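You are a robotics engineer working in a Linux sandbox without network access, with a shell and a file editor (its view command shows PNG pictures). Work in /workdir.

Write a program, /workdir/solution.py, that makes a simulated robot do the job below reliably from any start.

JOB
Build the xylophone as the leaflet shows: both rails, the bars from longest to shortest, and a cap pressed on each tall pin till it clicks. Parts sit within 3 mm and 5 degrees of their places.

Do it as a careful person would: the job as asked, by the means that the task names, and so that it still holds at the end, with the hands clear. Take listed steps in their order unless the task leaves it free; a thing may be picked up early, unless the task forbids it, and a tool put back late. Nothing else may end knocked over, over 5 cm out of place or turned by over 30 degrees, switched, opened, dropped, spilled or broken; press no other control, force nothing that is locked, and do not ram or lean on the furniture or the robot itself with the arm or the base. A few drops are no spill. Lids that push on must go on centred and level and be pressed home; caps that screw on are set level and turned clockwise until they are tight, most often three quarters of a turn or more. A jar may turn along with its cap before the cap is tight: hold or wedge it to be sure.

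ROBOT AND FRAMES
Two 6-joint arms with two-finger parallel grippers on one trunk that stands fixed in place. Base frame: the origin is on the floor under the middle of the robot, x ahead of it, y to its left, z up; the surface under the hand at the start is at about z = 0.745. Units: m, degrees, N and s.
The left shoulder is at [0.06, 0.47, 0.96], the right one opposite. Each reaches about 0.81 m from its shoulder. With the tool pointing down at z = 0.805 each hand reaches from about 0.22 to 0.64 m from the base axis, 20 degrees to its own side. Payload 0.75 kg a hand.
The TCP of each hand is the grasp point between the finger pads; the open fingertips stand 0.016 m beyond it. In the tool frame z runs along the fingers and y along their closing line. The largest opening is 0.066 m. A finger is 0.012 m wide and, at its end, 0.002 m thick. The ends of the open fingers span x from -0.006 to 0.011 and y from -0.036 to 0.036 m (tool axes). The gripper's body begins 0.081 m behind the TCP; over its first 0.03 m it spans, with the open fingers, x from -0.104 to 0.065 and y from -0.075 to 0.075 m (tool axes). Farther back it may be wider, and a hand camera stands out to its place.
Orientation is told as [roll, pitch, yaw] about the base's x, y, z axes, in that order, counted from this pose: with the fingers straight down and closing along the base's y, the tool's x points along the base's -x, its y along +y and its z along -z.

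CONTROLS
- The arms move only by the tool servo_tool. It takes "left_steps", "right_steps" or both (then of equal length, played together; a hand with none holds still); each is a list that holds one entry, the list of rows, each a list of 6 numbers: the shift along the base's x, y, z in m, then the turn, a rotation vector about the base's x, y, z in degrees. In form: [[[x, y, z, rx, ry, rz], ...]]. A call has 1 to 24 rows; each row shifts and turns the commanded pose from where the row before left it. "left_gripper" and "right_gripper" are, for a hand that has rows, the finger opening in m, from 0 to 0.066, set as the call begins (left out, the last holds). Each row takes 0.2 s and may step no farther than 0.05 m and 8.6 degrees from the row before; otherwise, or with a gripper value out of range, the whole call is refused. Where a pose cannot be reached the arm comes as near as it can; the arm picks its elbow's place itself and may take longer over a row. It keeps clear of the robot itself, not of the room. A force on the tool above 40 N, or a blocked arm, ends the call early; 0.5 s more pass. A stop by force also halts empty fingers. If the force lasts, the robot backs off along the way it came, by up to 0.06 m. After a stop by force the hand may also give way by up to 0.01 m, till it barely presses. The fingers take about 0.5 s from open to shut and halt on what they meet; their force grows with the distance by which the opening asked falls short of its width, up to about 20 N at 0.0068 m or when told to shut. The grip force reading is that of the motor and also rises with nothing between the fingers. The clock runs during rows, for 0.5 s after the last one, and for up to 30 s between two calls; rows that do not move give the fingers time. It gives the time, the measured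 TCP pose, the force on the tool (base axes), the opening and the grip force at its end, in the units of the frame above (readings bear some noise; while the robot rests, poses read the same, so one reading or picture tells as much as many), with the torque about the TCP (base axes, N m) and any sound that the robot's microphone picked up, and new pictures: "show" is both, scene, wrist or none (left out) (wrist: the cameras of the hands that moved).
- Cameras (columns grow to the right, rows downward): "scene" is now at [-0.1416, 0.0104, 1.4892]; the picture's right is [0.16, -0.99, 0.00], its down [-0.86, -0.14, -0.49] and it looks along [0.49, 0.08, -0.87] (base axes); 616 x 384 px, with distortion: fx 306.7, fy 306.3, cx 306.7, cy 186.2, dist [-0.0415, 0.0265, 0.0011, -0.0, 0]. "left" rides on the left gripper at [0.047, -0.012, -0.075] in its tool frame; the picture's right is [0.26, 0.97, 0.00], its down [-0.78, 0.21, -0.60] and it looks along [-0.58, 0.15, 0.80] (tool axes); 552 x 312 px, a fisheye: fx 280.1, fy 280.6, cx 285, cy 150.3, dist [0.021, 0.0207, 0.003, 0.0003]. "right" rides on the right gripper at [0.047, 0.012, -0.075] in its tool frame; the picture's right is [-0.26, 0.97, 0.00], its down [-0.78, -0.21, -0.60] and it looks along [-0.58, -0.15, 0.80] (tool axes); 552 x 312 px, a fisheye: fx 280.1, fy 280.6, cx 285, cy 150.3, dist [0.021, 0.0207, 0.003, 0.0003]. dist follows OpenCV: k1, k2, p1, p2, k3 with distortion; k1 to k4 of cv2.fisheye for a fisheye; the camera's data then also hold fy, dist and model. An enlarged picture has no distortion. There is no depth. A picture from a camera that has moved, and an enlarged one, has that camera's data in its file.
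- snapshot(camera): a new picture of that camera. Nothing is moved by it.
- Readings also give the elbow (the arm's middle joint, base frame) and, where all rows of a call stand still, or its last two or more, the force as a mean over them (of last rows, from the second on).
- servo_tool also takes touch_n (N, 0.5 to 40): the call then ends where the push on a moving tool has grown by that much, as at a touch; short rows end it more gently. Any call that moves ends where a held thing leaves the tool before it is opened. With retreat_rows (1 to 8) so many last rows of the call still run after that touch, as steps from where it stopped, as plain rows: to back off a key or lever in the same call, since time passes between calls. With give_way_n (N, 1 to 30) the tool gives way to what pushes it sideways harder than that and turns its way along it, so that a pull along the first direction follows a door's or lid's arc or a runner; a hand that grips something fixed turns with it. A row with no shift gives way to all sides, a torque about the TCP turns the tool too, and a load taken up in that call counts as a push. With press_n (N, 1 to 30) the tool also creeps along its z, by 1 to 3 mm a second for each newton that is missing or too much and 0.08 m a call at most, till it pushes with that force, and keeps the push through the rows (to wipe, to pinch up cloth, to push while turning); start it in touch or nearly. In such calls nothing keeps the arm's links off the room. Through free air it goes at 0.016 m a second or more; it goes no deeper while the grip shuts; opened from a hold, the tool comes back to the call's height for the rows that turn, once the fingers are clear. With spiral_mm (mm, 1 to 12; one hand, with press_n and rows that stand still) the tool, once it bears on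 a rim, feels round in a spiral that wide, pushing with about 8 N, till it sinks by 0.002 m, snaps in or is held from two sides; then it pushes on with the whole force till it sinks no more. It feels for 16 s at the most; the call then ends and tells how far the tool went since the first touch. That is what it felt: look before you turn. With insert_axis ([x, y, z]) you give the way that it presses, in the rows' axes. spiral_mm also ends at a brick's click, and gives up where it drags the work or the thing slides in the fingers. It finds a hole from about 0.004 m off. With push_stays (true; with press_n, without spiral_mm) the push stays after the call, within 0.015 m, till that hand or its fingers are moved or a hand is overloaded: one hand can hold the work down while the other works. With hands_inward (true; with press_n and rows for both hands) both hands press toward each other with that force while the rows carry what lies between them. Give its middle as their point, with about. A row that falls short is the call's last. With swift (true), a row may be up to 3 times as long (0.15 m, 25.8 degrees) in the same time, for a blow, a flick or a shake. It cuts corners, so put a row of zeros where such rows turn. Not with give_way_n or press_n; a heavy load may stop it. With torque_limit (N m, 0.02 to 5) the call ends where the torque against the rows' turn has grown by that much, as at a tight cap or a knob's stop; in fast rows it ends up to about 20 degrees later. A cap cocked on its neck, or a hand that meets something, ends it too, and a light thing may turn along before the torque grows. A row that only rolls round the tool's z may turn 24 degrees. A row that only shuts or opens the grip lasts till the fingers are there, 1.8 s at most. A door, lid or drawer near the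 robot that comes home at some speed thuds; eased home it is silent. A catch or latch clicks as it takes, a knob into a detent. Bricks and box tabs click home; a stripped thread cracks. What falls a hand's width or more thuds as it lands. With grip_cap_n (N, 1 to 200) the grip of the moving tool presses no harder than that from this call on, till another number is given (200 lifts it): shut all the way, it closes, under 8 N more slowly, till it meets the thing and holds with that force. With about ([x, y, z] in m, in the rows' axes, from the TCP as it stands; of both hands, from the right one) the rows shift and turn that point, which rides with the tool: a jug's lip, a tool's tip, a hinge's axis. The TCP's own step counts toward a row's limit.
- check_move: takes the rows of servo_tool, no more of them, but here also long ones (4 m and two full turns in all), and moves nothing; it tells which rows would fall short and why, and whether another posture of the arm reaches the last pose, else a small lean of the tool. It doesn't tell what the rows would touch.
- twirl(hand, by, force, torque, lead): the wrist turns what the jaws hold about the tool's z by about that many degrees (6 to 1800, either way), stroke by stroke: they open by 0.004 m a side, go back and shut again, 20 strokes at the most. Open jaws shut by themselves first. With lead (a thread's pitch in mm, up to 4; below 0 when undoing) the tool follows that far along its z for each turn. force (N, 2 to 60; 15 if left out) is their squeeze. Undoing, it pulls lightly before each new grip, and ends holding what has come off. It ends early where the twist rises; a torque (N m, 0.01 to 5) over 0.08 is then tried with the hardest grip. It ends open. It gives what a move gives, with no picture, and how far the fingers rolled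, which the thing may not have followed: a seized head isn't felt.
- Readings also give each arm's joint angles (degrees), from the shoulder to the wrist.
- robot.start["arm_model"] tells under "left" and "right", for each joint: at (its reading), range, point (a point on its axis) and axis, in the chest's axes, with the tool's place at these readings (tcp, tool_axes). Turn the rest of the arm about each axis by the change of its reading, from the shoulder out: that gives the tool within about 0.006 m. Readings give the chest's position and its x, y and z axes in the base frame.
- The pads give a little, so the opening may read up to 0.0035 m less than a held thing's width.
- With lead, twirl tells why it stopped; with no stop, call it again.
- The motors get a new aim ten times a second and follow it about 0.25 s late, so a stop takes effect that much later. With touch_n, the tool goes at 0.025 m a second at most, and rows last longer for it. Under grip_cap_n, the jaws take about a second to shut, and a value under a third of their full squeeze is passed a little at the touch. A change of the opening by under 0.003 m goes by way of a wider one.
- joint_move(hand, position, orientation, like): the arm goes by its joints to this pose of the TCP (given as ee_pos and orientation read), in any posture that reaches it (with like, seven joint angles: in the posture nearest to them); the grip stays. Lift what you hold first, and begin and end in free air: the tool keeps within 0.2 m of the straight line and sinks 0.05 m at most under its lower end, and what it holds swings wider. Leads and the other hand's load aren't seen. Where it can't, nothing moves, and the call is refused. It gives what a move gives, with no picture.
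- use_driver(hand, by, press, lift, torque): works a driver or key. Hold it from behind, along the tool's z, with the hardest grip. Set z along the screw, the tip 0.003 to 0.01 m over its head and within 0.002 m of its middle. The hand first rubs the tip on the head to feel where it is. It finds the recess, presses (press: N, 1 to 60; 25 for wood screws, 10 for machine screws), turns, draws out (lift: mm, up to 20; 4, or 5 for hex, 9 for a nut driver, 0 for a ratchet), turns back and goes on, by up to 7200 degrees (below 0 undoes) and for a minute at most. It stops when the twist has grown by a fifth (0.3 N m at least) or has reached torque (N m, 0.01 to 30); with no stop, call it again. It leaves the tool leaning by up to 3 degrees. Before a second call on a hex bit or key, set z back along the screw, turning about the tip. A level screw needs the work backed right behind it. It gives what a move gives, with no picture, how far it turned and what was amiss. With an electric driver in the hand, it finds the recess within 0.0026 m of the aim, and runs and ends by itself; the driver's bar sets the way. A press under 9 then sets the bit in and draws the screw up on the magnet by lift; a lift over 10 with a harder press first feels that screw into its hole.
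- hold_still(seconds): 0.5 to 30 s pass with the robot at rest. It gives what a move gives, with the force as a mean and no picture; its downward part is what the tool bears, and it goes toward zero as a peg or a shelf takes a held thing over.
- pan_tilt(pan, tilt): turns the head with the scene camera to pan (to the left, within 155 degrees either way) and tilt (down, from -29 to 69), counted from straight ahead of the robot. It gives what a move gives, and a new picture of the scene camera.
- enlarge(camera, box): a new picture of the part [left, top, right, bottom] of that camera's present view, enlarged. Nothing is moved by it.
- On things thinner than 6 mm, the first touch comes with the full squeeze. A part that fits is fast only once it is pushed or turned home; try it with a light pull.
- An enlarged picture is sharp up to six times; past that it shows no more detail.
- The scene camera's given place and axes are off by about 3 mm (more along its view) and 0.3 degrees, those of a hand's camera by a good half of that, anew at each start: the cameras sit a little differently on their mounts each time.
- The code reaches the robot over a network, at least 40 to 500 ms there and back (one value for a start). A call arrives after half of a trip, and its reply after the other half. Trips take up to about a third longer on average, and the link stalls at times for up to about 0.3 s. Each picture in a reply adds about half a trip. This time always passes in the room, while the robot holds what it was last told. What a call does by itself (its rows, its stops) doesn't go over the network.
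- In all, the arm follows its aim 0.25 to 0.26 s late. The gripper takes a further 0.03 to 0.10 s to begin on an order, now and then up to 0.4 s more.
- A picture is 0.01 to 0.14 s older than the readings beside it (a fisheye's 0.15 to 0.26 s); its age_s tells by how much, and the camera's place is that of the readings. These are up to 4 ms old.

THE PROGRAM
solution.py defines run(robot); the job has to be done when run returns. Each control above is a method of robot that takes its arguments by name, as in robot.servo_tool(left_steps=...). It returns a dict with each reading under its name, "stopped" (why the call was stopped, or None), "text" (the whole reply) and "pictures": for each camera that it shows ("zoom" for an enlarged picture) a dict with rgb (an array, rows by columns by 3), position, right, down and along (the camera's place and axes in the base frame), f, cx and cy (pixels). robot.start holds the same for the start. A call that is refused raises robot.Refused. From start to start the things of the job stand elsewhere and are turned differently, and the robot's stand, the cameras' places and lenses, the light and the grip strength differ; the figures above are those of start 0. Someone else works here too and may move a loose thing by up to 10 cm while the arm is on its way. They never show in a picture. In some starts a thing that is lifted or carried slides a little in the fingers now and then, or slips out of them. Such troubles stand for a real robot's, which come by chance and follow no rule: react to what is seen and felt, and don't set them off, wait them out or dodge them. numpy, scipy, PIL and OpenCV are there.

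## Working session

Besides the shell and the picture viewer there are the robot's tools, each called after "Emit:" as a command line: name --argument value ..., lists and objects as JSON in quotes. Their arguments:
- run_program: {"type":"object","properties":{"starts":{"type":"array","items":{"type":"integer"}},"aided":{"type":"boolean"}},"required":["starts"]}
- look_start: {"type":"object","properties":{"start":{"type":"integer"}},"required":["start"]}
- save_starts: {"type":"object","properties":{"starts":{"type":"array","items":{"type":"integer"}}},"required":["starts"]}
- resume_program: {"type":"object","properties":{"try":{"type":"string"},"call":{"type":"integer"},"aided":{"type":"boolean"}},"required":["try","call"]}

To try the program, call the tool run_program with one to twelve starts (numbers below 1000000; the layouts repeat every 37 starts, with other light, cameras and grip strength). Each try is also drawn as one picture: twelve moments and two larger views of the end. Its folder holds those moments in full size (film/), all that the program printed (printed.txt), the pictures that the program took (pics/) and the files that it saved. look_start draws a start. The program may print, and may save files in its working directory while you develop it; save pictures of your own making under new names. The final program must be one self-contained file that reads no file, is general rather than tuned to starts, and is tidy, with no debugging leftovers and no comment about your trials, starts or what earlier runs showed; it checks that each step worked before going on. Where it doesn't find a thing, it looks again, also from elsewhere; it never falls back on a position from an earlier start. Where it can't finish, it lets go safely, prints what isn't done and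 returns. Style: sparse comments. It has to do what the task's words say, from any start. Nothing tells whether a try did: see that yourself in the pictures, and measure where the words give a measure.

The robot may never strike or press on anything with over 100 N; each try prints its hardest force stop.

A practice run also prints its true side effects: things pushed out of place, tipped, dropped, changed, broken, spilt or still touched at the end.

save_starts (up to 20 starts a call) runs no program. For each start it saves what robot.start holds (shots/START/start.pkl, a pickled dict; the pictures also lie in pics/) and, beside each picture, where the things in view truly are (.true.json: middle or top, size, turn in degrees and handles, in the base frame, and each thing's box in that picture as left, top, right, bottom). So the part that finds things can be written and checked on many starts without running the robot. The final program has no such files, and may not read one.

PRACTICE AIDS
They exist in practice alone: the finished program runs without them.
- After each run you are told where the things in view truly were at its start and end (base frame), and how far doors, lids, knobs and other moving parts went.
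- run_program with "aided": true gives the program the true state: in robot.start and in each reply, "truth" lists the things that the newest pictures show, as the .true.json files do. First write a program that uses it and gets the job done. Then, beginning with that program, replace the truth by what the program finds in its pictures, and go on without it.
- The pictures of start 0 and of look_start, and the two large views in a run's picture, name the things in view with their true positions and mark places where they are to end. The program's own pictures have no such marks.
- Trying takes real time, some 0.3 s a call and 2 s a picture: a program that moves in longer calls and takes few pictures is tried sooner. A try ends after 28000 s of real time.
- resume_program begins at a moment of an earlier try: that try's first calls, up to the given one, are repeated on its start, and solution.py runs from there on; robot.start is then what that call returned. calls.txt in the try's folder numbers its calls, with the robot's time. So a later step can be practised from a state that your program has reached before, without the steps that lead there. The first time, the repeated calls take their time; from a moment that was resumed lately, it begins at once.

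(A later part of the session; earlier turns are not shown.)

```bash
cd /workdir; wc -l src/*; cat src/h_job.py
```

```text
    93 src/a_geom.py
    96 src/b_parts.py
   246 src/c_vision.py
   218 src/d_arm.py
   143 src/e_world.py
   417 src/f_survey.py
   252 src/g_plan.py
   652 src/h_job.py
    82 src/z_debug.py
  2199 total


# ---------------------------------------------------------------- looking with a hand's camera

def held_cover(arm):
    return [apply(inv(arm.eye) @ arm.held, V) for _, V in arm.part.shapes] if arm.part else []


def orient(table, arm, view, coarse=False):
    """Corrects the arm's readings by how the known things lie in its picture."""
    F = pose(view.on_plane([view.w / 2, view.h * 0.4], MAT))
    shapes, C, cover = moved(inv(F), table.scenery(arm.part)), inv(view.T) @ F, held_cover(arm)
    if coarse:
        C = aim(view, C, shapes, 12 * DEG, np.array([0, -2.5, 2.5, -5, 5]) * DEG, cover)
    fit = fit_pose(view, C, shapes, spans(10, 3.5), (14, 10, 7, 5, 3, 2), cover)
    e = offset(view.T @ fit.C, F) * U  #DBG
    ok = fit.good(0.5, 60) and arm.learn(view, fit, F, spans([1.2, 1.2, 0.3], [0.1, 0.1, 0.4]))
    say("orient", fit.share, fit.count, e, ok, *([arm.error[:6] / DEG, arm.error[6:] / MM] if coarse else []))  #DBG
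    if coarse or not ok: draw(view, "orient", (view.T @ fit.C, shapes, cover))  #DBG
    return ok


def plain(part, fit):
    """Whether the fit shows the marks that make it that part."""
    if part.kind == "rail":
        return (fit.kinds.get("green", 0) > 0.45 and fit.good(0.45)) or fit.good(0.7)
    return fit.good(0.55, 12) and (fit.kinds.get("hole", 1) > 0.25 or fit.kinds["red"] > 0.88)


def see_held(arm, view):
    """Finds how the part sits in the fingers, also if it has slid."""
    part = arm.part
    about = apply(inv(arm.held), PAD)
    sigma = spans([2, 2, 0.4], 0.5) if part.kind == "cap" else spans([3, 1, 3], [2, 5, 2])
    fit = locate(view, gripped(arm), part.shapes, about, sigma, 3 * MM)
    if part.kind == "cap":
        say("held", fit.share, fit.count, fit.rms, fit.kinds, offset(gripped(arm) @ pose(about), fit.T @ pose(about)) * U, "gap", arm.gap / MM)  #DBG
        if not fit.good(0.5, 12):
            fit = max(fit, locate(view, gripped(arm), part.shapes, about, 2 * sigma, 6 * MM), key=Fit.worth)
        arm.held = inv(arm.tool()) @ fit.T if fit.good(0.4, 12) else arm.held
        return
    if not plain(part, fit):
        slid = [arm.tool() @ turned(shifted(arm.held, shift), EY * tip * DEG, PAD)
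                for shift in np.array([[0, 0, 0], [7, 0, 0], [-7, 0, 0], [0, 0, 5]]) * MM for tip in (0, -10, 10, -22, 22)]
        fit = max([fit] + [locate(view, T, part.shapes, about, 2 * sigma, 5 * MM) for T in slid], key=Fit.worth)
        say("  searched for the held part")  #DBG
    say("held", fit.share, fit.count, fit.rms, fit.kinds, offset(gripped(arm) @ pose(about), fit.T @ pose(about)) * U, "gap", arm.gap / MM)  #DBG
    if not plain(part, fit):
        draw(view, "held?", (fit.T, part.shapes))  #DBG
        raise Trouble(f"{part.name} is not seen in the fingers")
    arm.held = inv(arm.tool()) @ fit.T


def see_base(table, arm, view, B, slack, cover=()):
    """The base's pose near the hand, given that it is within about slack (mm) of B."""
    about = apply(inv(B), apply(arm.tool(), PAD)) * [1, 1, 0] + EZ * 0.04
    shapes, cover = table.assembly(), cover or held_cover(arm)
    fit = locate(view, B, shapes, about, spans([slack, slack, 2.5], [0.25, 0.25, 0.3 * slack]), 1.5 * slack * MM, cover)
    if slack > 4 or not fit.good(0.66):
        others = [locate(view, shifted(B, d), shapes, about, spans([6, 6, 3], [0.25, 0.25, 2]), 7 * MM, cover) for d in ring(0, 0, 0, 0.009, 6)]
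        best = max(others, key=Fit.worth)
        say("  base others", fit.worth(), best.worth())  #DBG
        fit = best if best.worth() > fit.worth() + 0.05 else fit
    say("base", fit.share, fit.count, fit.rms, fit.kinds, offset(B @ pose(about), fit.T @ pose(about)) * U)  #DBG
    draw(view, "base", (fit.T, shapes, cover), *([(gripped(arm), arm.part.shapes)] if arm.part else []))  #DBG
    if not fit.good(0.45, 25):
        raise Trouble("the base is not where it was")
    return fit.T


def dark_lump(view, middle):
    """The pixel in the middle of the cap-sized dark patch that lies nearest to that point."""
    uv, k = view.project(middle), 4
    radius = CAP_R * view.f / np.linalg.norm(middle - view.T[:3, 3]) / k
    lum = cv2.resize(tints(view.img)[2], None, fx=1 / k, fy=1 / k, interpolation=cv2.INTER_AREA)
    free = cv2.resize((view.hidden == 0).astype(np.float32), lum.shape[::-1], interpolation=cv2.INTER_AREA)
    r = np.linalg.norm(np.indices((2 * int(2 * radius) + 1,) * 2) - int(2 * radius), axis=0) / radius
    means = []
    for zone in (r < 0.95, (r > 1.15) & (r < 1.5)):
        kernel = (zone / zone.sum()).astype(np.float32)
        share = cv2.filter2D(free, -1, kernel)
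        means.append(np.where(share > 0.5, cv2.filter2D(lum * free, -1, kernel) / (share + 1e-6), np.nan))
    far = np.linalg.norm(np.moveaxis(np.indices(lum.shape), 0, -1)[..., ::-1] - uv / k, axis=2) / radius
    score = np.nan_to_num(means[1] - means[0]) * ramp(far, 7, 1)
    return (np.array(np.unravel_index(score.argmax(), score.shape))[::-1] + 0.5) * k - 0.5


def see_cap(view, cap, T, ground):
    """Fits a cap near T, upright, on its side or upside down, and sets it on the ground there."""
    half = EZ * CAP_H / 2
    middle, fits = view.on_plane(dark_lump(view, apply(T, half)), apply(T, half)[2]), []
    for centre in np.vstack([middle, apply(T, half), middle + ring(0, 0, 0, 4.5 * MM, 6)]):
        for tilt, yaw in [(0, 0), (180, 0)] + [(90, yaw) for yaw in range(0, 360, 30)]:
            R = rot(EZ * yaw * DEG) @ rot(EY * tilt * DEG)
            fit = locate(view, pose(centre - R @ half, R), cap.shapes, half, spans(8, [12 if tilt == 90 else 0.1, 0.1, 0.1]), 2.5 * MM)
            if tilt != 90:
                face = [view.project(apply(fit.T, half) + half + ring(0, 0, 0, r * MM))[None] for r in (1, 4.5)]
                hole, rim = (np.median(tints(view.sample(view.img, uv))[2]) for uv in face)
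                fit.doubt = float((rim - hole > 0.45) != (tilt == 180))
            fits.append(fit)
            if tilt != 90 and fit.worth() > 0.85:
                break
        fit = max(fits, key=Fit.worth)
        if fit.worth() > 0.7:
            break
    seen = apply(fit.T, half)
    places = [view.on_plane(view.project(seen), level + CAP_H / 2) for level in LEVELS]
    place = min(places, key=lambda p: abs(p[2] - seen[2]) + 0.007 * (abs(ground.height(p, 0.004) + CAP_H / 2 - p[2]) > 0.003))
    if abs(place[2] - seen[2]) < 9 * MM:
        fit.T = shifted(fit.T, place - seen)
    say("  cap", np.sort([f.worth() * 100 for f in fits])[::-1][:4], "tilt", np.arccos(fit.T[2, 2].clip(-1, 1)) / DEG, "level", (place[2] - CAP_H / 2) / MM, (seen[2] - place[2]) / MM)  #DBG
    fit.T = pose(fit.T[:3, 3], swing(T[:3, 2], fit.T[:3, 2]) @ T[:3, :3])
    return fit


def see_wood(view, part, T, head):
    """Fits a rail or bar near T; failing that, also rolled, and higher or lower along the head camera's line of sight."""
    middle = EZ * min(part.size[2], RAIL_H) / 2
    fit = locate(view, T, part.shapes, middle, spans([6, 5, 4], [4, 2, 4]), 5 * MM)
    sight = (head - T[:3, 3]) / (head - T[:3, 3])[2]
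    rounds = (product([0], (0, -8, 8), (0, -20, 20, -40, 40)), product((-11, 0, 12, 24), (-5, 5), (0, -30, 30, -60, 60, 90)))
    for tries, enough in zip(rounds, (0.8 + (part.tilt() > 5 * DEG), 0.8 if part.sure else 0.96)):
        if not (fit.good(enough) and plain(part, fit)):
            starts = [shifted(nudge(T @ pose(middle), [along * MM, 0, 0, roll * DEG, 0, 0]) @ pose(-middle), up * MM * sight) for up, along, roll in tries]
            fit = max([fit] + [locate(view, start, part.shapes, middle, spans([8, 8, 4], [12, 4, 6]), 8 * MM) for start in starts], key=Fit.worth)
    if part.kind == "bar" and fit.T[2, 2] < -0.3:
        fit.T = fit.T @ pose(2 * middle, rot(EX * np.pi))
    return fit


def see_loose(table, arm, part, T):
    """The pose of a loose part that should lie at T under the hand."""
    view = arm.picture("wide")
    orient(table, arm, view)
    for other in table.loose():
        about = np.clip(apply(inv(other.T), apply(arm.tool(), PAD)), other.body.min(0), other.body.max(0))
        if other is not part and other.kind != "cap" and np.linalg.norm((apply(other.T, about) - apply(arm.tool(), PAD))[:2]) < 0.06:
            fit = locate(view, other.T, other.shapes, about, spans([4, 4, 1], [2, 0.5, 1.5]), 7 * MM)
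            say("  near", other.name, fit.share, fit.count, offset(other.T, fit.T) * U)  #DBG
            other.T = fit.T if fit.good(0.7, 40) else other.T
    if part.kind == "cap":
        close = arm.picture("close")
        view = close if close.inside(close.project(part.middle()), 90) else view
        keep("cap", view, T, arm)  #DBG
        fit = see_cap(view, part, T, table.ground(part))
    else:
        for bar in table.bars:
            if bar is not part and bar.T is not None:
                view.paint(view.backdrop, apply(inv(view.T) @ bar.T, bar.body))
        fit = see_wood(view, part, T, table.head)
    say("sight", part.name, fit.share, fit.count, fit.rms, fit.kinds, offset(T, fit.T) * U)  #DBG
    draw(view, "sight " + part.name, (fit.T, part.shapes))  #DBG
    confirmed = part.kind == "cap" and part.looks and fit.good(0.4, 8) and np.linalg.norm(offset(T, fit.T)[:3]) < 3 * MM
    if not (plain(part, fit) or confirmed):
        if part.kind == "cap" and not part.looks:
            table.ghosts.append(part.middle())
        part.T = None
        raise Trouble(f"{part.name} is not where it was")
    return fit.T


# ---------------------------------------------------------------- setting a part on its pins

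class Seating:
    """Threads a held part onto its pins, the first of its holes before the second."""

    def __init__(self, table, move):
        self.table, self.arm, self.part, self.seat = table, move.arm, move.part, move.seat
        self.base = table.base.T
        if self.part.kind == "rail":
            self.holes = np.outer([1, -1], EX) * HOLE_U * np.sign(apply(inv(self.arm.held), PAD)[0])
            self.rises = np.array([1, 1]) * (DOWEL_TOP - BASE_H)
        elif self.part.kind == "bar":
            self.holes = np.outer([-1, 1], EX) * BAR_HOLE[table.bars.index(self.part)] * np.sign(self.seat[0, 0])
            self.rises = np.array([PIN_TOP["walnut"], PIN_TOP["maple"]]) - PAD_TOP
        else:
            self.holes, self.rises = np.zeros((1, 3)), np.array([PIN_TOP["walnut"] - PAD_TOP - BAR_H])

    def place(self):
        return self.base @ self.seat

    def stance(self, first, second=None):
        """The tool's pose with the holes at these heights over their seats."""
        tip = 0 if second is None else (first - second) / (self.holes[1, 0] - self.holes[0, 0])
        return self.place() @ turned(pose(EZ * first), EY * tip, self.holes[0] + EZ * first) @ inv(self.arm.held)

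    def misses(self):
        """Where each hole is from its seat."""
        return apply(inv(self.place()) @ gripped(self.arm), self.holes) - self.holes

    def look(self, slack):
        view = self.arm.picture("wide")
        if self.part.kind != "cap":
            see_held(self.arm, view)
< truncated lines 231-377 >
...ok(2)
        raise Trouble("a cap does not go onto its pin")


# ---------------------------------------------------------------- the job

class Job:
    def __init__(self, robot):
        self.robot, self.table = robot, Table()
        self.arms = [Arm(robot, "left"), Arm(robot, "right")]
        self.out, self.calibrated = list(self.arms), []
        self.cleared, self.last, self.pulls = set(), None, 0

    def drive_to(self, arm, T, gap=None):
        for attempt in range(5):
            way = route(arm, T, self.table.ground(arm.part))
            if way is not None and arm.drive(way, gap=gap):
                say("travel", arm.name, len(way), offset(arm.tool(), T) * U)  #DBG
                return
            say("  no route" if way is None else "  cut short")  #DBG
            above = pose([0.42, 0.2 * arm.side, 0.92], lean_rotation(-40 * DEG * arm.side, 15 * DEG))
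            way = way is None and attempt % 2 and route(arm, above, self.table.ground(arm.part))
            if way:
                arm.drive(way)
            else:
                # Up and toward the middle of the reach; next to the robot's body only a long step is accepted.
                here = arm.tool()[:3, 3]
                aside = EX if here[0] < 0.35 else unit((arm.shoulder - here) * [1, 1, 0]) * (arm.q[2] < 60 * DEG)
                arm.line(shifted(arm.tool(), 0.02 * (EZ + aside)), step=0.03 if attempt else 0.007)
        arm.mishaps.append((T, 20))
        raise Trouble(f"the {arm.name} arm does not get there")

    def park(self, but=None):
        for arm in [arm for arm in self.out if arm is not but]:
            self.drive_to(arm, pose([0.22, 0.52 * arm.side, 1.1], DOWN))
            self.out.remove(arm)

    def travel(self, arm, T, gap=None):
        self.park(but=arm)
        self.out = [arm]
        self.drive_to(arm, T, gap)

    def survey(self, anew=False):
        self.park()
        for part in self.table.loose() if anew else ():
            part.T = None
        table, view = self.table, panorama(self.robot, 50)
        table.gain = view.balance(table.gain)
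        if table.mat is None:
            table.first_look(view)
        view.T = shifted(view.told, table.head_error)
        table.look(view)
        say("survey", len(table.loose()), "loose;", len(table.caps), "caps", [p.name for p in table.rails + table.bars if p.T is None])  #DBG
        draw(view, "survey", (pose(), table.scenery()))  #DBG

    def look_around(self):
        """Searches the table with the hands' cameras, which see behind things, till the next part is found."""
        table = self.table
        for x, y, azimuth in ((0.5, 0.1, -20), (0.5, 0.33, 0), (0.36, 0.12, -20), (0.36, 0.4, 30)):
            for arm in self.arms:
                self.calibrate(arm)
                self.travel(arm, pose([x, y * arm.side, 0.91], lean_rotation(azimuth * DEG * arm.side, 25 * DEG)), 0.06)
                view = arm.picture("wide")
                orient(table, arm, view)
                table.look(view, whole=False)
                say("look around", len(table.loose()), "loose;", len(table.caps), "caps")  #DBG
                draw(view, "around", (pose(), table.scenery()))  #DBG
                if table.wanted():
                    return

    def calibrate(self, arm):
        """Learns the arm's errors from looks at the kit in several postures."""
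        if arm in self.calibrated:
            return
        seen = 0
        for x, y, z, azimuth, lean in ((0.45, 0.08, 0.9, 0, 30), (0.47, 0.14, 0.88, -100, 25), (0.43, 0.1, 0.88, 70, 20),
                                       (0.45, 0.12, 0.93, -40, 25), (0.45, 0.2, 0.93, 30, 25)):
            self.travel(arm, pose([x, y * arm.side, z], lean_rotation(azimuth * DEG * arm.side, lean * DEG)), 0.05)
            view = arm.picture("wide")
            if not seen:
                f = arm.find_fingers(arm.picture("middle"))
                say("fingers", f.share, f.count, arm.eye[:3, 3] / MM)  #DBG
                view.T = arm.tool() @ arm.eye
            seen += orient(self.table, arm, view, coarse=True)
            if seen == 3:
                self.calibrated.append(arm)
                return
        raise Trouble(f"the {arm.name} hand's camera does not find the kit")

    def close_in(self, arm, T):
        """Lowers the open fingers to the pose T."""
        arm.line(shifted(T, approach(T) * 0.012), step=0.008)
        arm.settle(shifted(T, approach(T) * 0.010), within=MM, tries=2)
        arm.line(T, step=0.005)
        miss = arm.settle(T, within=0.9 * MM, tries=3)
        say("  at grip", miss / MM, offset(T, arm.tool()) * U)  #DBG
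        if miss > 4.5 * MM or arm.tool()[2, 3] > T[2, 3] + 3.5 * MM:
            raise Trouble("the fingers are stopped on their way down")

    def pick(self, move):
        """Grips the part; False if it lies otherwise than planned."""
        arm, part, grip = move.arm, move.part, move.grip
        cap, aim_at = part.kind == "cap", move.start @ grip["open"]
        self.travel(arm, shifted(aim_at, approach(aim_at) * HOVER), move.gap)
        room = self.table.ground(part).room(apply(aim_at, finger_points(move.gap)), 0.002)
        part.T = T = see_loose(self.table, arm, part, move.start)
        if cap and move.skewed:
            T = pose(part.middle() - EZ * CAP_H / 2, move.start[:3, :3])
        change, patience = offset(move.start, T), 1 + max(part.looks - 1, 0) / 2
        part.looks += 1
        if np.linalg.norm(change[:3]) > (0.006 if move.cost < 4 else 0.003) * patience or np.linalg.norm(change[3:]) > 7 * DEG * patience:
            return False
        q = arm.joints(T @ grip["open"])
        barred = self.table.ground(part).room(apply(T @ grip["open"], finger_points(move.gap)), 0.002) < min(room, 0) - 5 * MM
        if (barred or np.any((q < LOW) | (q > HIGH))) and part.looks < 4:
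            return False
        part.looks, T = 0, shifted(T, EZ * 1.5 * MM * len(self.table.pin_under(part)))
        self.close_in(arm, T @ grip["open"])
        for _ in range(2):
            arm.grip(0)
            say("  gripped", arm.gap / MM, offset(T @ grip["open"], arm.tool()) * U)  #DBG
            if -3.6 * MM < arm.gap - grip["width"] < (4 if move.skewed else 1.5) * MM:
                break
        else:
            arm.grip(move.gap)
            raise Trouble(f"the fingers missed {part.name}")
        held = inv(arm.tool()) @ T @ grip["open"] @ inv(grip["shut"])
        arm.part, arm.width, arm.held = part, arm.gap, shifted(held, EY * (inv(grip["shut"]) - held)[1, 3] * cap)
        return True

    def lift(self, move):
        """Raises the gripped part, after drawing it out from under the ends of the fitted bars."""
        arm, part, cap = move.arm, move.part, move.part.kind == "cap"
        eaves = Ground(self.table.floor * 0, [bar for bar in self.table.bars if bar.on is not None])
        body, shifts = apply(part.T, part.body), np.vstack([ring(0, 0, 0, r * MM) for r in range(0, 40, 3)])
        aside = shifts[np.argmin((eaves.height(body + shifts[:, None], 0.006) > body[:, 2].max() + 0.008).any(1))]
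        if aside.any():
            say("  aside", aside / MM)  #DBG
            arm.line(shifted(arm.tool(), 1.2 * aside + EZ * 0.004), step=0.004)
        arm.line(shifted(arm.tool(), approach(arm.tool()) * 0.02), step=0.007)
        if not (cap and move.skewed):
            view = arm.picture("close" if cap else "wide")
            see_held(arm, view)
            draw(view, "held", (gripped(arm), part.shapes))  #DBG

    def release(self, arm, extra, force=0):
        gap, arm.part = arm.width + extra, None
        arm.grip(gap, force)
        arm.line(shifted(arm.tool(), approach(arm.tool()) * HOVER), step=0.007)

    def put_down(self, move, look=True):
        arm, part = move.arm, move.part
        self.travel(arm, shifted(move.end, EZ * 0.016) @ inv(arm.held))
        if look:
            view = arm.picture("wide")
            if part.kind != "cap":
                see_held(arm, view)
            orient(self.table, arm, view)
        arm.line(shifted(move.end, EZ * 0.004) @ inv(arm.held), step=0.005)
        arm.line(move.end @ inv(arm.held), step=0.002, loaded=True)
        say("  put down", offset(move.end, gripped(arm)) * U)  #DBG
        if gripped(arm)[2, 3] > move.end[2, 3] + 0.012:
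            raise Trouble(f"{part.name} does not get down to the mat")
        self.release(arm, 0.012)
        part.T, part.sure = move.settled, True

    def mount(self, move):
        table, arm, part = self.table, move.arm, move.part
        checkpoint(self, move)  #DBG
        seating, arm.clicked = Seating(table, move), False
        if table.pin_under(part):
            seating.push_home()
        elif part.kind == "cap":
            self.travel(arm, shifted(seating.beside(), EZ * 0.006))
            seating.look(4)
            seating.one_hole()
        else:
            self.travel(arm, seating.stance(seating.rises[0] + 0.016))
            seating.look(4)
            seating.two_holes()
        if part.kind == "cap":
            # Still bearing down, so that the fingers do not pull it off again.
            self.release(arm, 0.007, force=4)
            part.T, part.on = seating.place(), seating.seat if arm.clicked else None
        else:
            self.release(arm, 0.007)
            seating.check()
        shift = np.linalg.norm(apply(seating.base, table.base.body) - apply(table.base.T, table.base.body), axis=1).max()
        say("  base shift", shift / MM)  #DBG
        table.move_base(seating.base if shift > 0.004 else table.base.T)

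    def draw_base_in(self):
        """Pulls one end of the base a little nearer by a dowel, so that the far rail's seat comes into reach."""
        table, pull, options = self.table, -0.032 * EX, []
        for end in (-1, 1):
            knob = new_cap(table.base.T @ pose(dowel("walnut", end)))
            for arm, (ways, cost, starts, gaps) in Planner(table, self.arms, knob).here.items():
                far = np.linalg.norm(apply(table.base.T, dowel("maple", end)) - arm.shoulder)
                options.append((far + 0.005 * cost[0], arm, starts[0] @ ways[0]["open"], gaps[0]))
        if not options or self.pulls == 2:
            raise Trouble("the base is out of reach")
        self.pulls += 1
        _, arm, T, gap = min(options, key=lambda option: option[0])
        self.calibrate(arm)
        self.travel(arm, shifted(T, EZ * HOVER), gap)
        T = see_base(table, arm, arm.picture("wide"), table.base.T, 4) @ inv(table.base.T) @ T
        self.close_in(arm, T)
        arm.grip(0)
        goal = shifted(T, pull)
        for _ in range(4):
            if apply(arm.tool(), PAD)[0] > apply(goal, PAD)[0] + 0.003:
                arm.line(goal, step=0.004)
                say("  pulled", offset(T, arm.tool()) * U, arm.gap / MM)  #DBG
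        arm.drive([arm.q])
        arm.width = arm.gap
        self.release(arm, 0.012)
        self.survey()

    def let_go(self, arm):
        """Lifts the hand clear, and lays down what it holds."""
        if arm.part is None and arm.gap < 0.01:
            arm.grip(0.014)
        if arm.tool()[2, 3] < MAT + 0.08:
            arm.line(shifted(arm.tool(), approach(arm.tool()) * 0.03), step=0.007)
        if arm.part:
            part = arm.part
            part.T = gripped(arm)
            move = arm.refusals < 2 and Planner(self.table, [arm], part).to_ground(arm)
            arm.refusals += 1
            if move:
                self.put_down(move, look=False)
            else:
                drop = self.table.ground(part).room(apply(part.T, part.body), 0)
                arm.line(shifted(arm.tool(), -EZ * drop), step=0.005, loaded=True)
                self.release(arm, 0.012)
            part.T = None
        arm.refusals = 0

    def next_move(self):
        table, arms, due = self.table, self.arms, self.table.wanted()
        if not due or due[0].kind == "cap":
            side = self.out[0].side if self.out else 1
            due.sort(key=lambda cap: (cap is not self.last, -side * cap.T[1, 3]))
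            return next(filter(None, (plan(table, arms, cap, table.seats_for(cap)) for cap in due)), None)
        for part in table.loose():
            if part is not due[0] and part.T.tobytes() not in self.cleared:
                move = in_the_way(table, arms, part) and plan(table, arms, part, table.seats_for(part), park=True)
                if move:
                    return move
                self.cleared.add(part.T.tobytes())
        if due[0] is table.rails[0] and not seat_in_reach(table, arms, due[0]):
            self.draw_base_in()
            return self.next_move()
        return plan(table, arms, due[0], table.seats_for(due[0]))

    def step(self, fresh):
        """One carry. If there is none to make though the table has just been looked at, the hands' cameras search."""
        table, move = self.table, self.next_move()
        if move is None and fresh:
            for part in table.wanted():
                part.T = None
            self.look_around()
            move = self.next_move()
        if move is None:
            table.ghosts = [] if fresh else table.ghosts
            raise Trouble("the next part is not found or not in reach")
        say("MOVE", move.part.name, describe(move))  #DBG
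        self.calibrate(move.arm)
        self.last = move.part
        try:
            if self.pick(move):
                if move.seat is None or not table.pin_under(move.part):
                    self.lift(move)
                self.put_down(move) if move.seat is None else self.mount(move)
        except Trouble:
            move.arm.mishaps.append((move.arm.tool(), 2.5))
            raise

    def retire(self):
        for arm in self.out:
            self.let_go(arm)
        self.park()

    def build(self):
        """Works till the kit is built, or till many steps in a row have brought it no further."""
        stale, idle = self.table.mat is None, 0
        while self.table.undone() and idle < 16:
            left = self.table.undone()
            try:
                if stale:
                    self.retire()
                    self.survey(anew=idle > 7)
                checkpoint(self)  #DBG
                self.step(stale)
                stale = False
            except Exception as trouble:
                say("TROUBLE", trouble if isinstance(trouble, Trouble) else traceback.format_exc())  #DBG
                print(f"Looking again: {trouble}")
                stale, idle = True, idle + 1
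            idle = idle + 1 if self.table.undone() == left else 0
        for _ in range(4):
            try:
                self.retire()
                break
            except Exception as trouble:
                print(f"While drawing back: {trouble}")
        say("FAILED" if self.table.undone() else "DONE")  #DBG
        print("Not fitted: " + ", ".join(self.table.undone()) if self.table.undone() else "The xylophone is built.")


def run(robot):
    Job(robot).build()
```

```bash
cd /workdir; cat src/d_arm.py; cat src/b_parts.py
```

```text
# ---------------------------------------------------------------- the arms

BEND = np.arctan2(0.06, 0.3)
UPPER, FORE, HAND = np.hypot(0.06, 0.3), 0.3, 0.1997
LOW = np.array([-100, -60, 17, -160, 12, -174.5]) * DEG
HIGH = np.array([100, 70.3, 160, 160, 124, 174.5]) * DEG
SPARE = np.array([2, 0.8, 4, 3, 4, 2]) * DEG
BAND = np.array([0.25, 0.68, 0.38, 0.12, 0.15, 0.32]) * DEG
STIFF = np.array([100, 265, 227, 35, 40, 15.0])
PAD = np.array([3.7, 0, 11]) * MM
LENSES = {"wide": [30, 0, 522, 250], "middle": [90, 20, 462, 200], "close": [170, 50, 382, 170]}


def chain(q):
    """Joint axes, points on them and the tool pose, all from the shoulder."""
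    A = rot(EZ * q[0]) @ rot(EY * (q[1] + BEND))
    B = A @ rot(EY * (q[2] - BEND))
    C = B @ rot(EZ * q[3])
    R = C @ rot(EY * q[4]) @ rot(EZ * q[5])
    elbow = UPPER * A[:, 2]
    wrist = elbow + FORE * B[:, 2]
    return (np.array([EZ, A[:, 1], A[:, 1], B[:, 2], C[:, 1], R[:, 2]]),
            np.array([0 * EZ, 0 * EZ, elbow, wrist, wrist, wrist]), pose(wrist + HAND * R[:, 2], R))


def forward(q):
    return chain(q)[2]


def inverse(T):
    """Joint angles for a tool pose from the shoulder, or for a stack of them."""
    w = T[..., :3, 3] - HAND * T[..., :3, 2]
    x, y, z = np.moveaxis(w, -1, 0)
    e = np.arccos(np.clip(((w * w).sum(-1) - UPPER ** 2 - FORE ** 2) / (2 * UPPER * FORE), -1, 1))
    bearing = np.arctan2(y, x)
    slope = np.arctan2(np.hypot(x, y), z) - np.arctan2(FORE * np.sin(e), UPPER + FORE * np.cos(e))
    c, s, cb, sb = np.cos(slope + e), np.sin(slope + e), np.cos(bearing), np.sin(bearing)
    M = np.stack([cb * c, sb * c, -s, -sb, cb, 0 * c, cb * s, sb * s, c], -1).reshape(w.shape + (3,)) @ T[..., :3, :3]
    return np.stack([bearing, slope - BEND, e + BEND, np.arctan2(M[..., 1, 2], M[..., 0, 2]),
                     np.arccos(np.clip(M[..., 2, 2], -1, 1)), np.arctan2(M[..., 2, 1], -M[..., 2, 0])], -1)


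def lead_pose(q, lead):
    """The pose to command so that the soft joints come to rest at q."""
    axes, points, T = chain(q)
    upper, fore = points[2] / UPPER, axes[3]
    links = [0 * EZ, 0.9 * upper + 0.5 * fore + 0.1 * axes[5], 0.65 * fore + 0.2 * axes[5],
             0.7 * axes[5], 0.3 * axes[5], 0 * EZ]
    return forward(q + lead + (axes * np.cross(links, EZ)).sum(1) * DEG)


def finger_shapes(gap):
    blade = [(x, y, 15.8) for x in (-1.2, 8.5) for y in (-0.1, 2)]
    blade += [(21.7, 5.1, -45.4), (21.7, 26.3, -45.4), (-25.8, 6.7, -52.4), (-25.8, 22, -52.4)]
    knuckle = [(17.7 + 10.4 * np.cos(a), y, -50.8 + 10.4 * np.sin(a)) for a in np.arange(16) * np.pi / 8 for y in (5.3, 25)]
    root = [(x, y, z) for x, z in ((25, -58), (10, -43), (-25, -52), (8, -80), (-25, -80)) for y in (6, 26)]
    return [("black", (np.array(V) * MM + EY * gap / 2) * [1, side, 1]) for V in (blade, knuckle, root) for side in (1, -1)]


def finger_points(gap):
    t = np.array([0, 0.05, 0.1, 0.15, 0.2, 0.27, 0.35, 0.45, 0.6, 0.8, 1])[:, None, None]
    out = []
    for _, V in finger_shapes(gap)[:2]:
        tip, root = V[[2, 3, 0, 1]], V[4:]
        tip, root = (np.vstack([W, (W[:2] + W[2:]) / 2]) for W in (tip, root))
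        out.append((tip + t * (root - tip)).reshape(-1, 3))
    return np.vstack(out)


def lattice(*spans):
    axes = [np.linspace(a, b, int((b - a) / 14) + 2) for a, b in spans]
    return np.stack(np.meshgrid(*axes), -1).reshape(-1, 3) * MM


BODY = np.vstack([lattice((-24, 24), (-75, 75), (-95, -81)), lattice((28, 64), (-22, 22), (-92, -74)),
                  lattice((-102, -62), (-22, 22), (-108, -96)), lattice((-110, -100), (-22, 22), (-130, -114)),
                  lattice((-45, 35), (-40, 40), (-150, -140)), lattice((-35, 35), (-45, 45), (-215, -205))])


class Arm:
    """One arm. Poses are true ones: the readings are corrected by what its camera has seen."""

    def __init__(self, robot, name):
        self.robot, self.name = robot, name
        self.side = 1 if name == "left" else -1
        start = robot.start
        self.shoulder = np.array(start["chest position"]) + start["arm_model"][name]["point"][1]
        self.error = np.zeros(9)
        self.doubt = np.diag(np.r_[[1.3 * DEG] * 6, [4 * MM] * 3] ** 2)
        self.lead = np.zeros(6)
        self.read(start)
        self.eye = inv(self.tool()) @ View(start["pictures"][name]).told
        self.swung = self.clicked = False
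        self.refusals, self.mishaps = 0, []
        self.part = self.held = self.width = self.gain = None

    def read(self, reply):
        R = Rotation.from_euler("xyz", reply[self.name + "_orientation"], degrees=True).as_matrix() * [-1, 1, -1]
        self.q = inverse(pose(reply[self.name + "_ee_pos"] - self.shoulder, R))
        self.gap = reply[self.name + "_grip_width"]
        self.force = np.array(reply[self.name + "_wrist_force"])

    def tool(self, q=None):
        return pose(self.shoulder + self.error[6:]) @ forward((self.q if q is None else q) + self.error[:6])

    def joints(self, T):
        return inverse(shifted(T, -self.shoulder - self.error[6:])) - self.error[:6]

    def send(self, rows, **options):
        """Plays rows; False if they ended early or fell short."""
        reply = self.robot.servo_tool(**{self.name + "_steps": [[[float(v) for v in row] for row in rows]]}, **options)
        self.read(reply)
        heard = str(reply.get("heard"))
        self.clicked = (self.clicked or "snap" in heard or "click" in heard) and "pop" not in heard
        self.lead = self.lead * 0 if reply["stopped"] else np.clip(self.lead, -BAND, BAND)
        if reply["stopped"] or reply.get("heard") or "out of reach" in reply["text"]: say("   !!", str(reply["stopped"])[18:80], reply.get("heard"), [l[50:150] for l in reply["text"].splitlines() if "out of reach" in l])  #DBG
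        if self.part and self.gap < self.width - max(0.0035, 0.3 * self.width):
            self.part.T = self.part = None
            raise Trouble("the part slipped out of the fingers")
        return not reply["stopped"] and "out of reach" not in reply["text"]

    def drive(self, waypoints, gap=None, loaded=False, load=0.0):
        """Plays joint waypoints, each joint led by its friction and by load. Loaded: something may hold the hand back."""
        waypoints = [np.clip(q, LOW, HIGH) for q in waypoints]
        options = {} if gap is None else {self.name + "_gripper": float(gap)}
        while waypoints:
            start, turn, lead, rows = self.q, self.q, self.lead, []
            last = lead_pose(start, lead)
            while waypoints and len(rows) < 20:
                q = waypoints.pop(0)
                going = np.abs(q - turn) > 0.025 * DEG
                lead = np.where(going, BAND * np.sign(q - turn), np.clip(lead, -BAND, BAND))
                turn = np.where(going, q, turn)
                T = lead_pose(q, lead + load)
                row = np.r_[T[:3, 3] - last[:3, 3], rotvec(T[:3, :3] @ last[:3, :3].T) / DEG]
                n = int(max(np.linalg.norm(row[:3]) / 0.049, np.linalg.norm(row[3:]) / 8.5)) + 1
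                rows, last = rows + [row / n] * n, T
            self.swung = np.abs(rows[-1] / [MM, MM, MM, 0.3, 0.3, 0.3]).max() > 8
            if not self.send(rows[:24], **options) or len(rows) > 24:
                return False
            lag = lead + load + q - self.q
            went = (np.abs(self.q - start) > 0.2 * DEG) & (np.abs(q - start) > 0.2 * DEG)
            self.lead = lag if loaded else np.clip(np.where(went, lead, lag), -BAND, BAND)
            trace("drive", self, lag, loaded)  #DBG
        return True

    def line(self, T, step=0.015, **options):
        here = self.tool()
        w = rotvec(T[:3, :3] @ here[:3, :3].T)
        n = int(max(np.linalg.norm(T[:3, 3] - here[:3, 3]) / step, np.linalg.norm(w) / (4 * DEG))) + 1
        path = [pose(here[:3, 3] + t * (T[:3, 3] - here[:3, 3]), rot(t * w) @ here[:3, :3]) for t in np.arange(1, n + 1) / n]
        return self.drive([self.joints(P) for P in path], **options)

    def bearing(self, force):
        """The lead of the joints that makes the fingertips push down with that force."""
        axes, points, T = chain(self.q)
        return np.cross(axes, apply(T, PAD) - points) @ (-force * EZ) / STIFF

    def feel(self, reach):
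        """Presses down lightly and feels round for a hole, up to reach (mm)."""
        self.send([np.zeros(6)] * 2, press_n=6, spiral_mm=reach, insert_axis=[0, 0, -1])
        trace("feel", self, self.lead, True)  #DBG

    def miss(self, T, marks):
        """How far the marks (points in the tool's axes) are from where they would be at T."""
        return np.linalg.norm((apply(self.tool(), marks) - apply(T, marks)) * [1, 1, 0.5], axis=-1).max()

    def settle(self, T, marks=PAD, within=0.6 * MM, tries=5):
        for _ in range(tries):
            if self.miss(T, marks) < within or self.force[2] > 15:
                break
            self.line(T)
        return self.miss(T, marks)

    def grip(self, gap, force=0):
        self.drive([self.q] * 3, gap=gap, loaded=force > 0, load=self.bearing(force))

    def picture(self, lens):
        if self.swung:
            self.drive([self.q])
        view = View(self.robot.enlarge(camera=self.name, box=LENSES[lens])["pictures"]["zoom"])
        view.q, view.T = self.q, self.tool() @ self.eye
        for _, V in finger_shapes(self.gap):
            view.paint(view.hidden, apply(inv(self.eye), V))
        view.hidden = cv2.dilate(view.hidden, np.ones((7, 7), np.uint8))
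        self.gain = view.balance(self.gain)
        return view

    def find_fingers(self, view):
        """Corrects the camera's place on the hand from the fingers' outline."""
        hidden, view.hidden = view.hidden, np.zeros_like(view.hidden)
        shapes = finger_shapes(self.gap)
        fit = fit_pose(view, inv(self.eye), shapes[:2], [3 * MM] * 3 + [0.1 * DEG] * 3, (16, 10, 6, 4, 3, 2),
                       cover=[apply(inv(self.eye), V) for _, V in shapes[2:4]])
        view.hidden = hidden
        if fit.good(0.45):
            self.eye = inv(fit.C)
        return fit

    def learn(self, view, fit, T, sigma):
        """Updates the joints' errors from a thing that is known to lie at T within sigma."""
        axes, points, _ = chain(view.q + self.error[:6])
        seen = view.T @ fit.C
        levers = seen[:3, 3] - self.shoulder - points
        J = np.block([[np.cross(axes, levers).T, np.eye(3)], [axes.T, np.zeros((3, 3))]])
        J = np.kron(np.eye(2), seen[:3, :3].T) @ J
        noise = np.linalg.inv(fit.info + np.eye(6)) + np.diag(np.square(sigma) + np.r_[[0.7 * MM] * 3, [0.25 * DEG] * 3] ** 2)
        miss = offset(seen, T)
        S = np.linalg.inv(J @ self.doubt @ J.T + noise)
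        if miss @ S @ miss > 35:
            return False
        gain = self.doubt @ J.T @ S
        self.error = self.error + gain @ miss
        self.doubt = self.doubt - gain @ J @ self.doubt + np.diag(np.r_[[0.03 * DEG] * 6, [0.2 * MM] * 3] ** 2)
        view.T = self.tool(view.q) @ self.eye
        return True


# ---------------------------------------------------------------- the kit

TABLE, MAT = 0.745, 0.756
PITCH = 42.05 * MM
PIN_U = (np.arange(8) - 3.5) * PITCH
HOLE_U = 3 * PITCH
RAIL_L, RAIL_W, RAIL_H = 331.6 * MM, 18 * MM, 18 * MM
PAD_TOP = 20 * MM
WOODS = ("maple", "walnut")
PIN_TOP = {"maple": 31 * MM, "walnut": 40 * MM}
BASE_H, DOWEL_TOP = 18 * MM, 32 * MM
BAR_L = (176 - 7.4 * np.arange(8)) * MM
BAR_W, BAR_H = 26 * MM, 12 * MM
BAR_HOLE = 0.277 * BAR_L
CAP_R, CAP_H = 7 * MM, 13.5 * MM
SLANT = np.arctan2(BAR_HOLE[0] - BAR_HOLE[7], 7 * 42 * MM)


def ring(x, y, z, r, n=16):
    a = np.arange(n) * 2 * np.pi / n
    return np.c_[x + r * np.cos(a), y + r * np.sin(a), np.full(n, z)]


def block(x, y, z0, z1, lx, ly, cuts=2):
    return np.array([[x + a * lx, y + b * ly, z] for a in np.linspace(-0.5, 0.5, cuts)
                     for b in (-0.5, 0.5) for z in (z0, z1)])


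def peg(x, y, z0, z1, r, dome):
    return np.vstack([ring(x, y, z0, r), ring(x, y, z1 - dome, r),
                      ring(x, y, z1 - 0.3 * dome, r - 0.3 * dome), ring(x, y, z1, max(r - dome, 0.1 * r))])


def moved(T, shapes):
    return [(kind, apply(T, V)) for kind, V in shapes]


def rail_place(name):
    """A rail's pose on the base (base axes: x to the far side, y to the wide end)."""
    side = 1 if name == "maple" else -1
    return flat([side * BAR_HOLE.mean(), 0, BASE_H], np.pi / 2 - side * SLANT)


def bar_place(i):
    return pose([0, (3.5 - i) * 42 * MM, BASE_H + PAD_TOP])


def cap_place(i):
    return pose(apply(rail_place("walnut"), [PIN_U[7 - i], 0, PAD_TOP + BAR_H]))


def pin_tip():
    return peg(0, 0, 0, PIN_TOP["walnut"] - PAD_TOP - BAR_H - 0.7 * MM, 2.2 * MM, 1.2 * MM)


def dowel(name, end):
    return apply(rail_place(name), [end * HOLE_U, 0, 0])


def base_outline():
    corners = [(sx * w, sy * 168.8 * MM) for sx in (-1, 1) for sy, w in ((1, 61.9 * MM), (-1, 44.1 * MM))]
    rim = cv2.convexHull(np.vstack([ring(x, y, 0, 10.7 * MM, 32)[:, :2] for x, y in corners]).astype(np.float32))[:, 0]
    mids = [a + (b - a) * t for a, b in zip(rim, np.roll(rim, 1, 0)) if np.linalg.norm(a - b) > 0.05
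            for t in np.linspace(0.1, 0.9, 9)]
    rim = np.vstack([rim, mids])
    return np.vstack([np.c_[rim, np.full(len(rim), z)] for z in (1.2 * MM, BASE_H - 0.2 * MM)])


def base_shapes(bare=WOODS):
    pegs = [("dowel", peg(*dowel(n, e), DOWEL_TOP, 4.1 * MM, 1.8 * MM)) for n in bare for e in (-1, 1)]
    return [("wood", base_outline())] + pegs


def felt_shapes(size):
    t = np.linspace(-0.5, 0.5, 31)[:, None]
    sides = [np.c_[t, 0 * t + e] for e in (-0.5, 0.5)] + [np.c_[0 * t + e, t] for e in (-0.5, 0.5)]
    return [("felt", np.pad(np.vstack(sides) * size, ((0, 0), (0, 1))))]


def rail_shapes(name):
    out = [(name, block(0, 0, 0, RAIL_H, RAIL_L, RAIL_W, 12))]
    out += [("hole", ring(e * HOLE_U, 0, RAIL_H, 4.5 * MM)) for e in (-1, 1)]
    out += [("green", block(u, 0, RAIL_H, PAD_TOP - 0.4 * MM, 21.8 * MM, 13.5 * MM)) for u in PIN_U]
    return out + [("brass", peg(u, 0, PAD_TOP, PIN_TOP[name] - 0.7 * MM, 2.2 * MM, 1.2 * MM)) for u in PIN_U]


def bar_shapes(i):
    holes = [("hole", ring(e * BAR_HOLE[i], 0, z, 3.5 * MM)[::way]) for e in (-1, 1) for z, way in ((BAR_H - 0.2 * MM, 1), (0, -1))]
    return [("red", block(0, 0, 0, BAR_H - 0.25 * MM, BAR_L[i] - 0.4 * MM, BAR_W - 0.5 * MM, 8))] + holes


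def cap_shapes():
    profile = np.array([(0, 6.85), (0.4, 7.05), (7.8, 7.05), (10.3, 6.8), (12, 5.6), (13.1, 4.3), (13.5, 2.5)]) * MM
    return [("black", np.vstack([ring(0, 0, z, r, 24) for z, r in profile]))]
```

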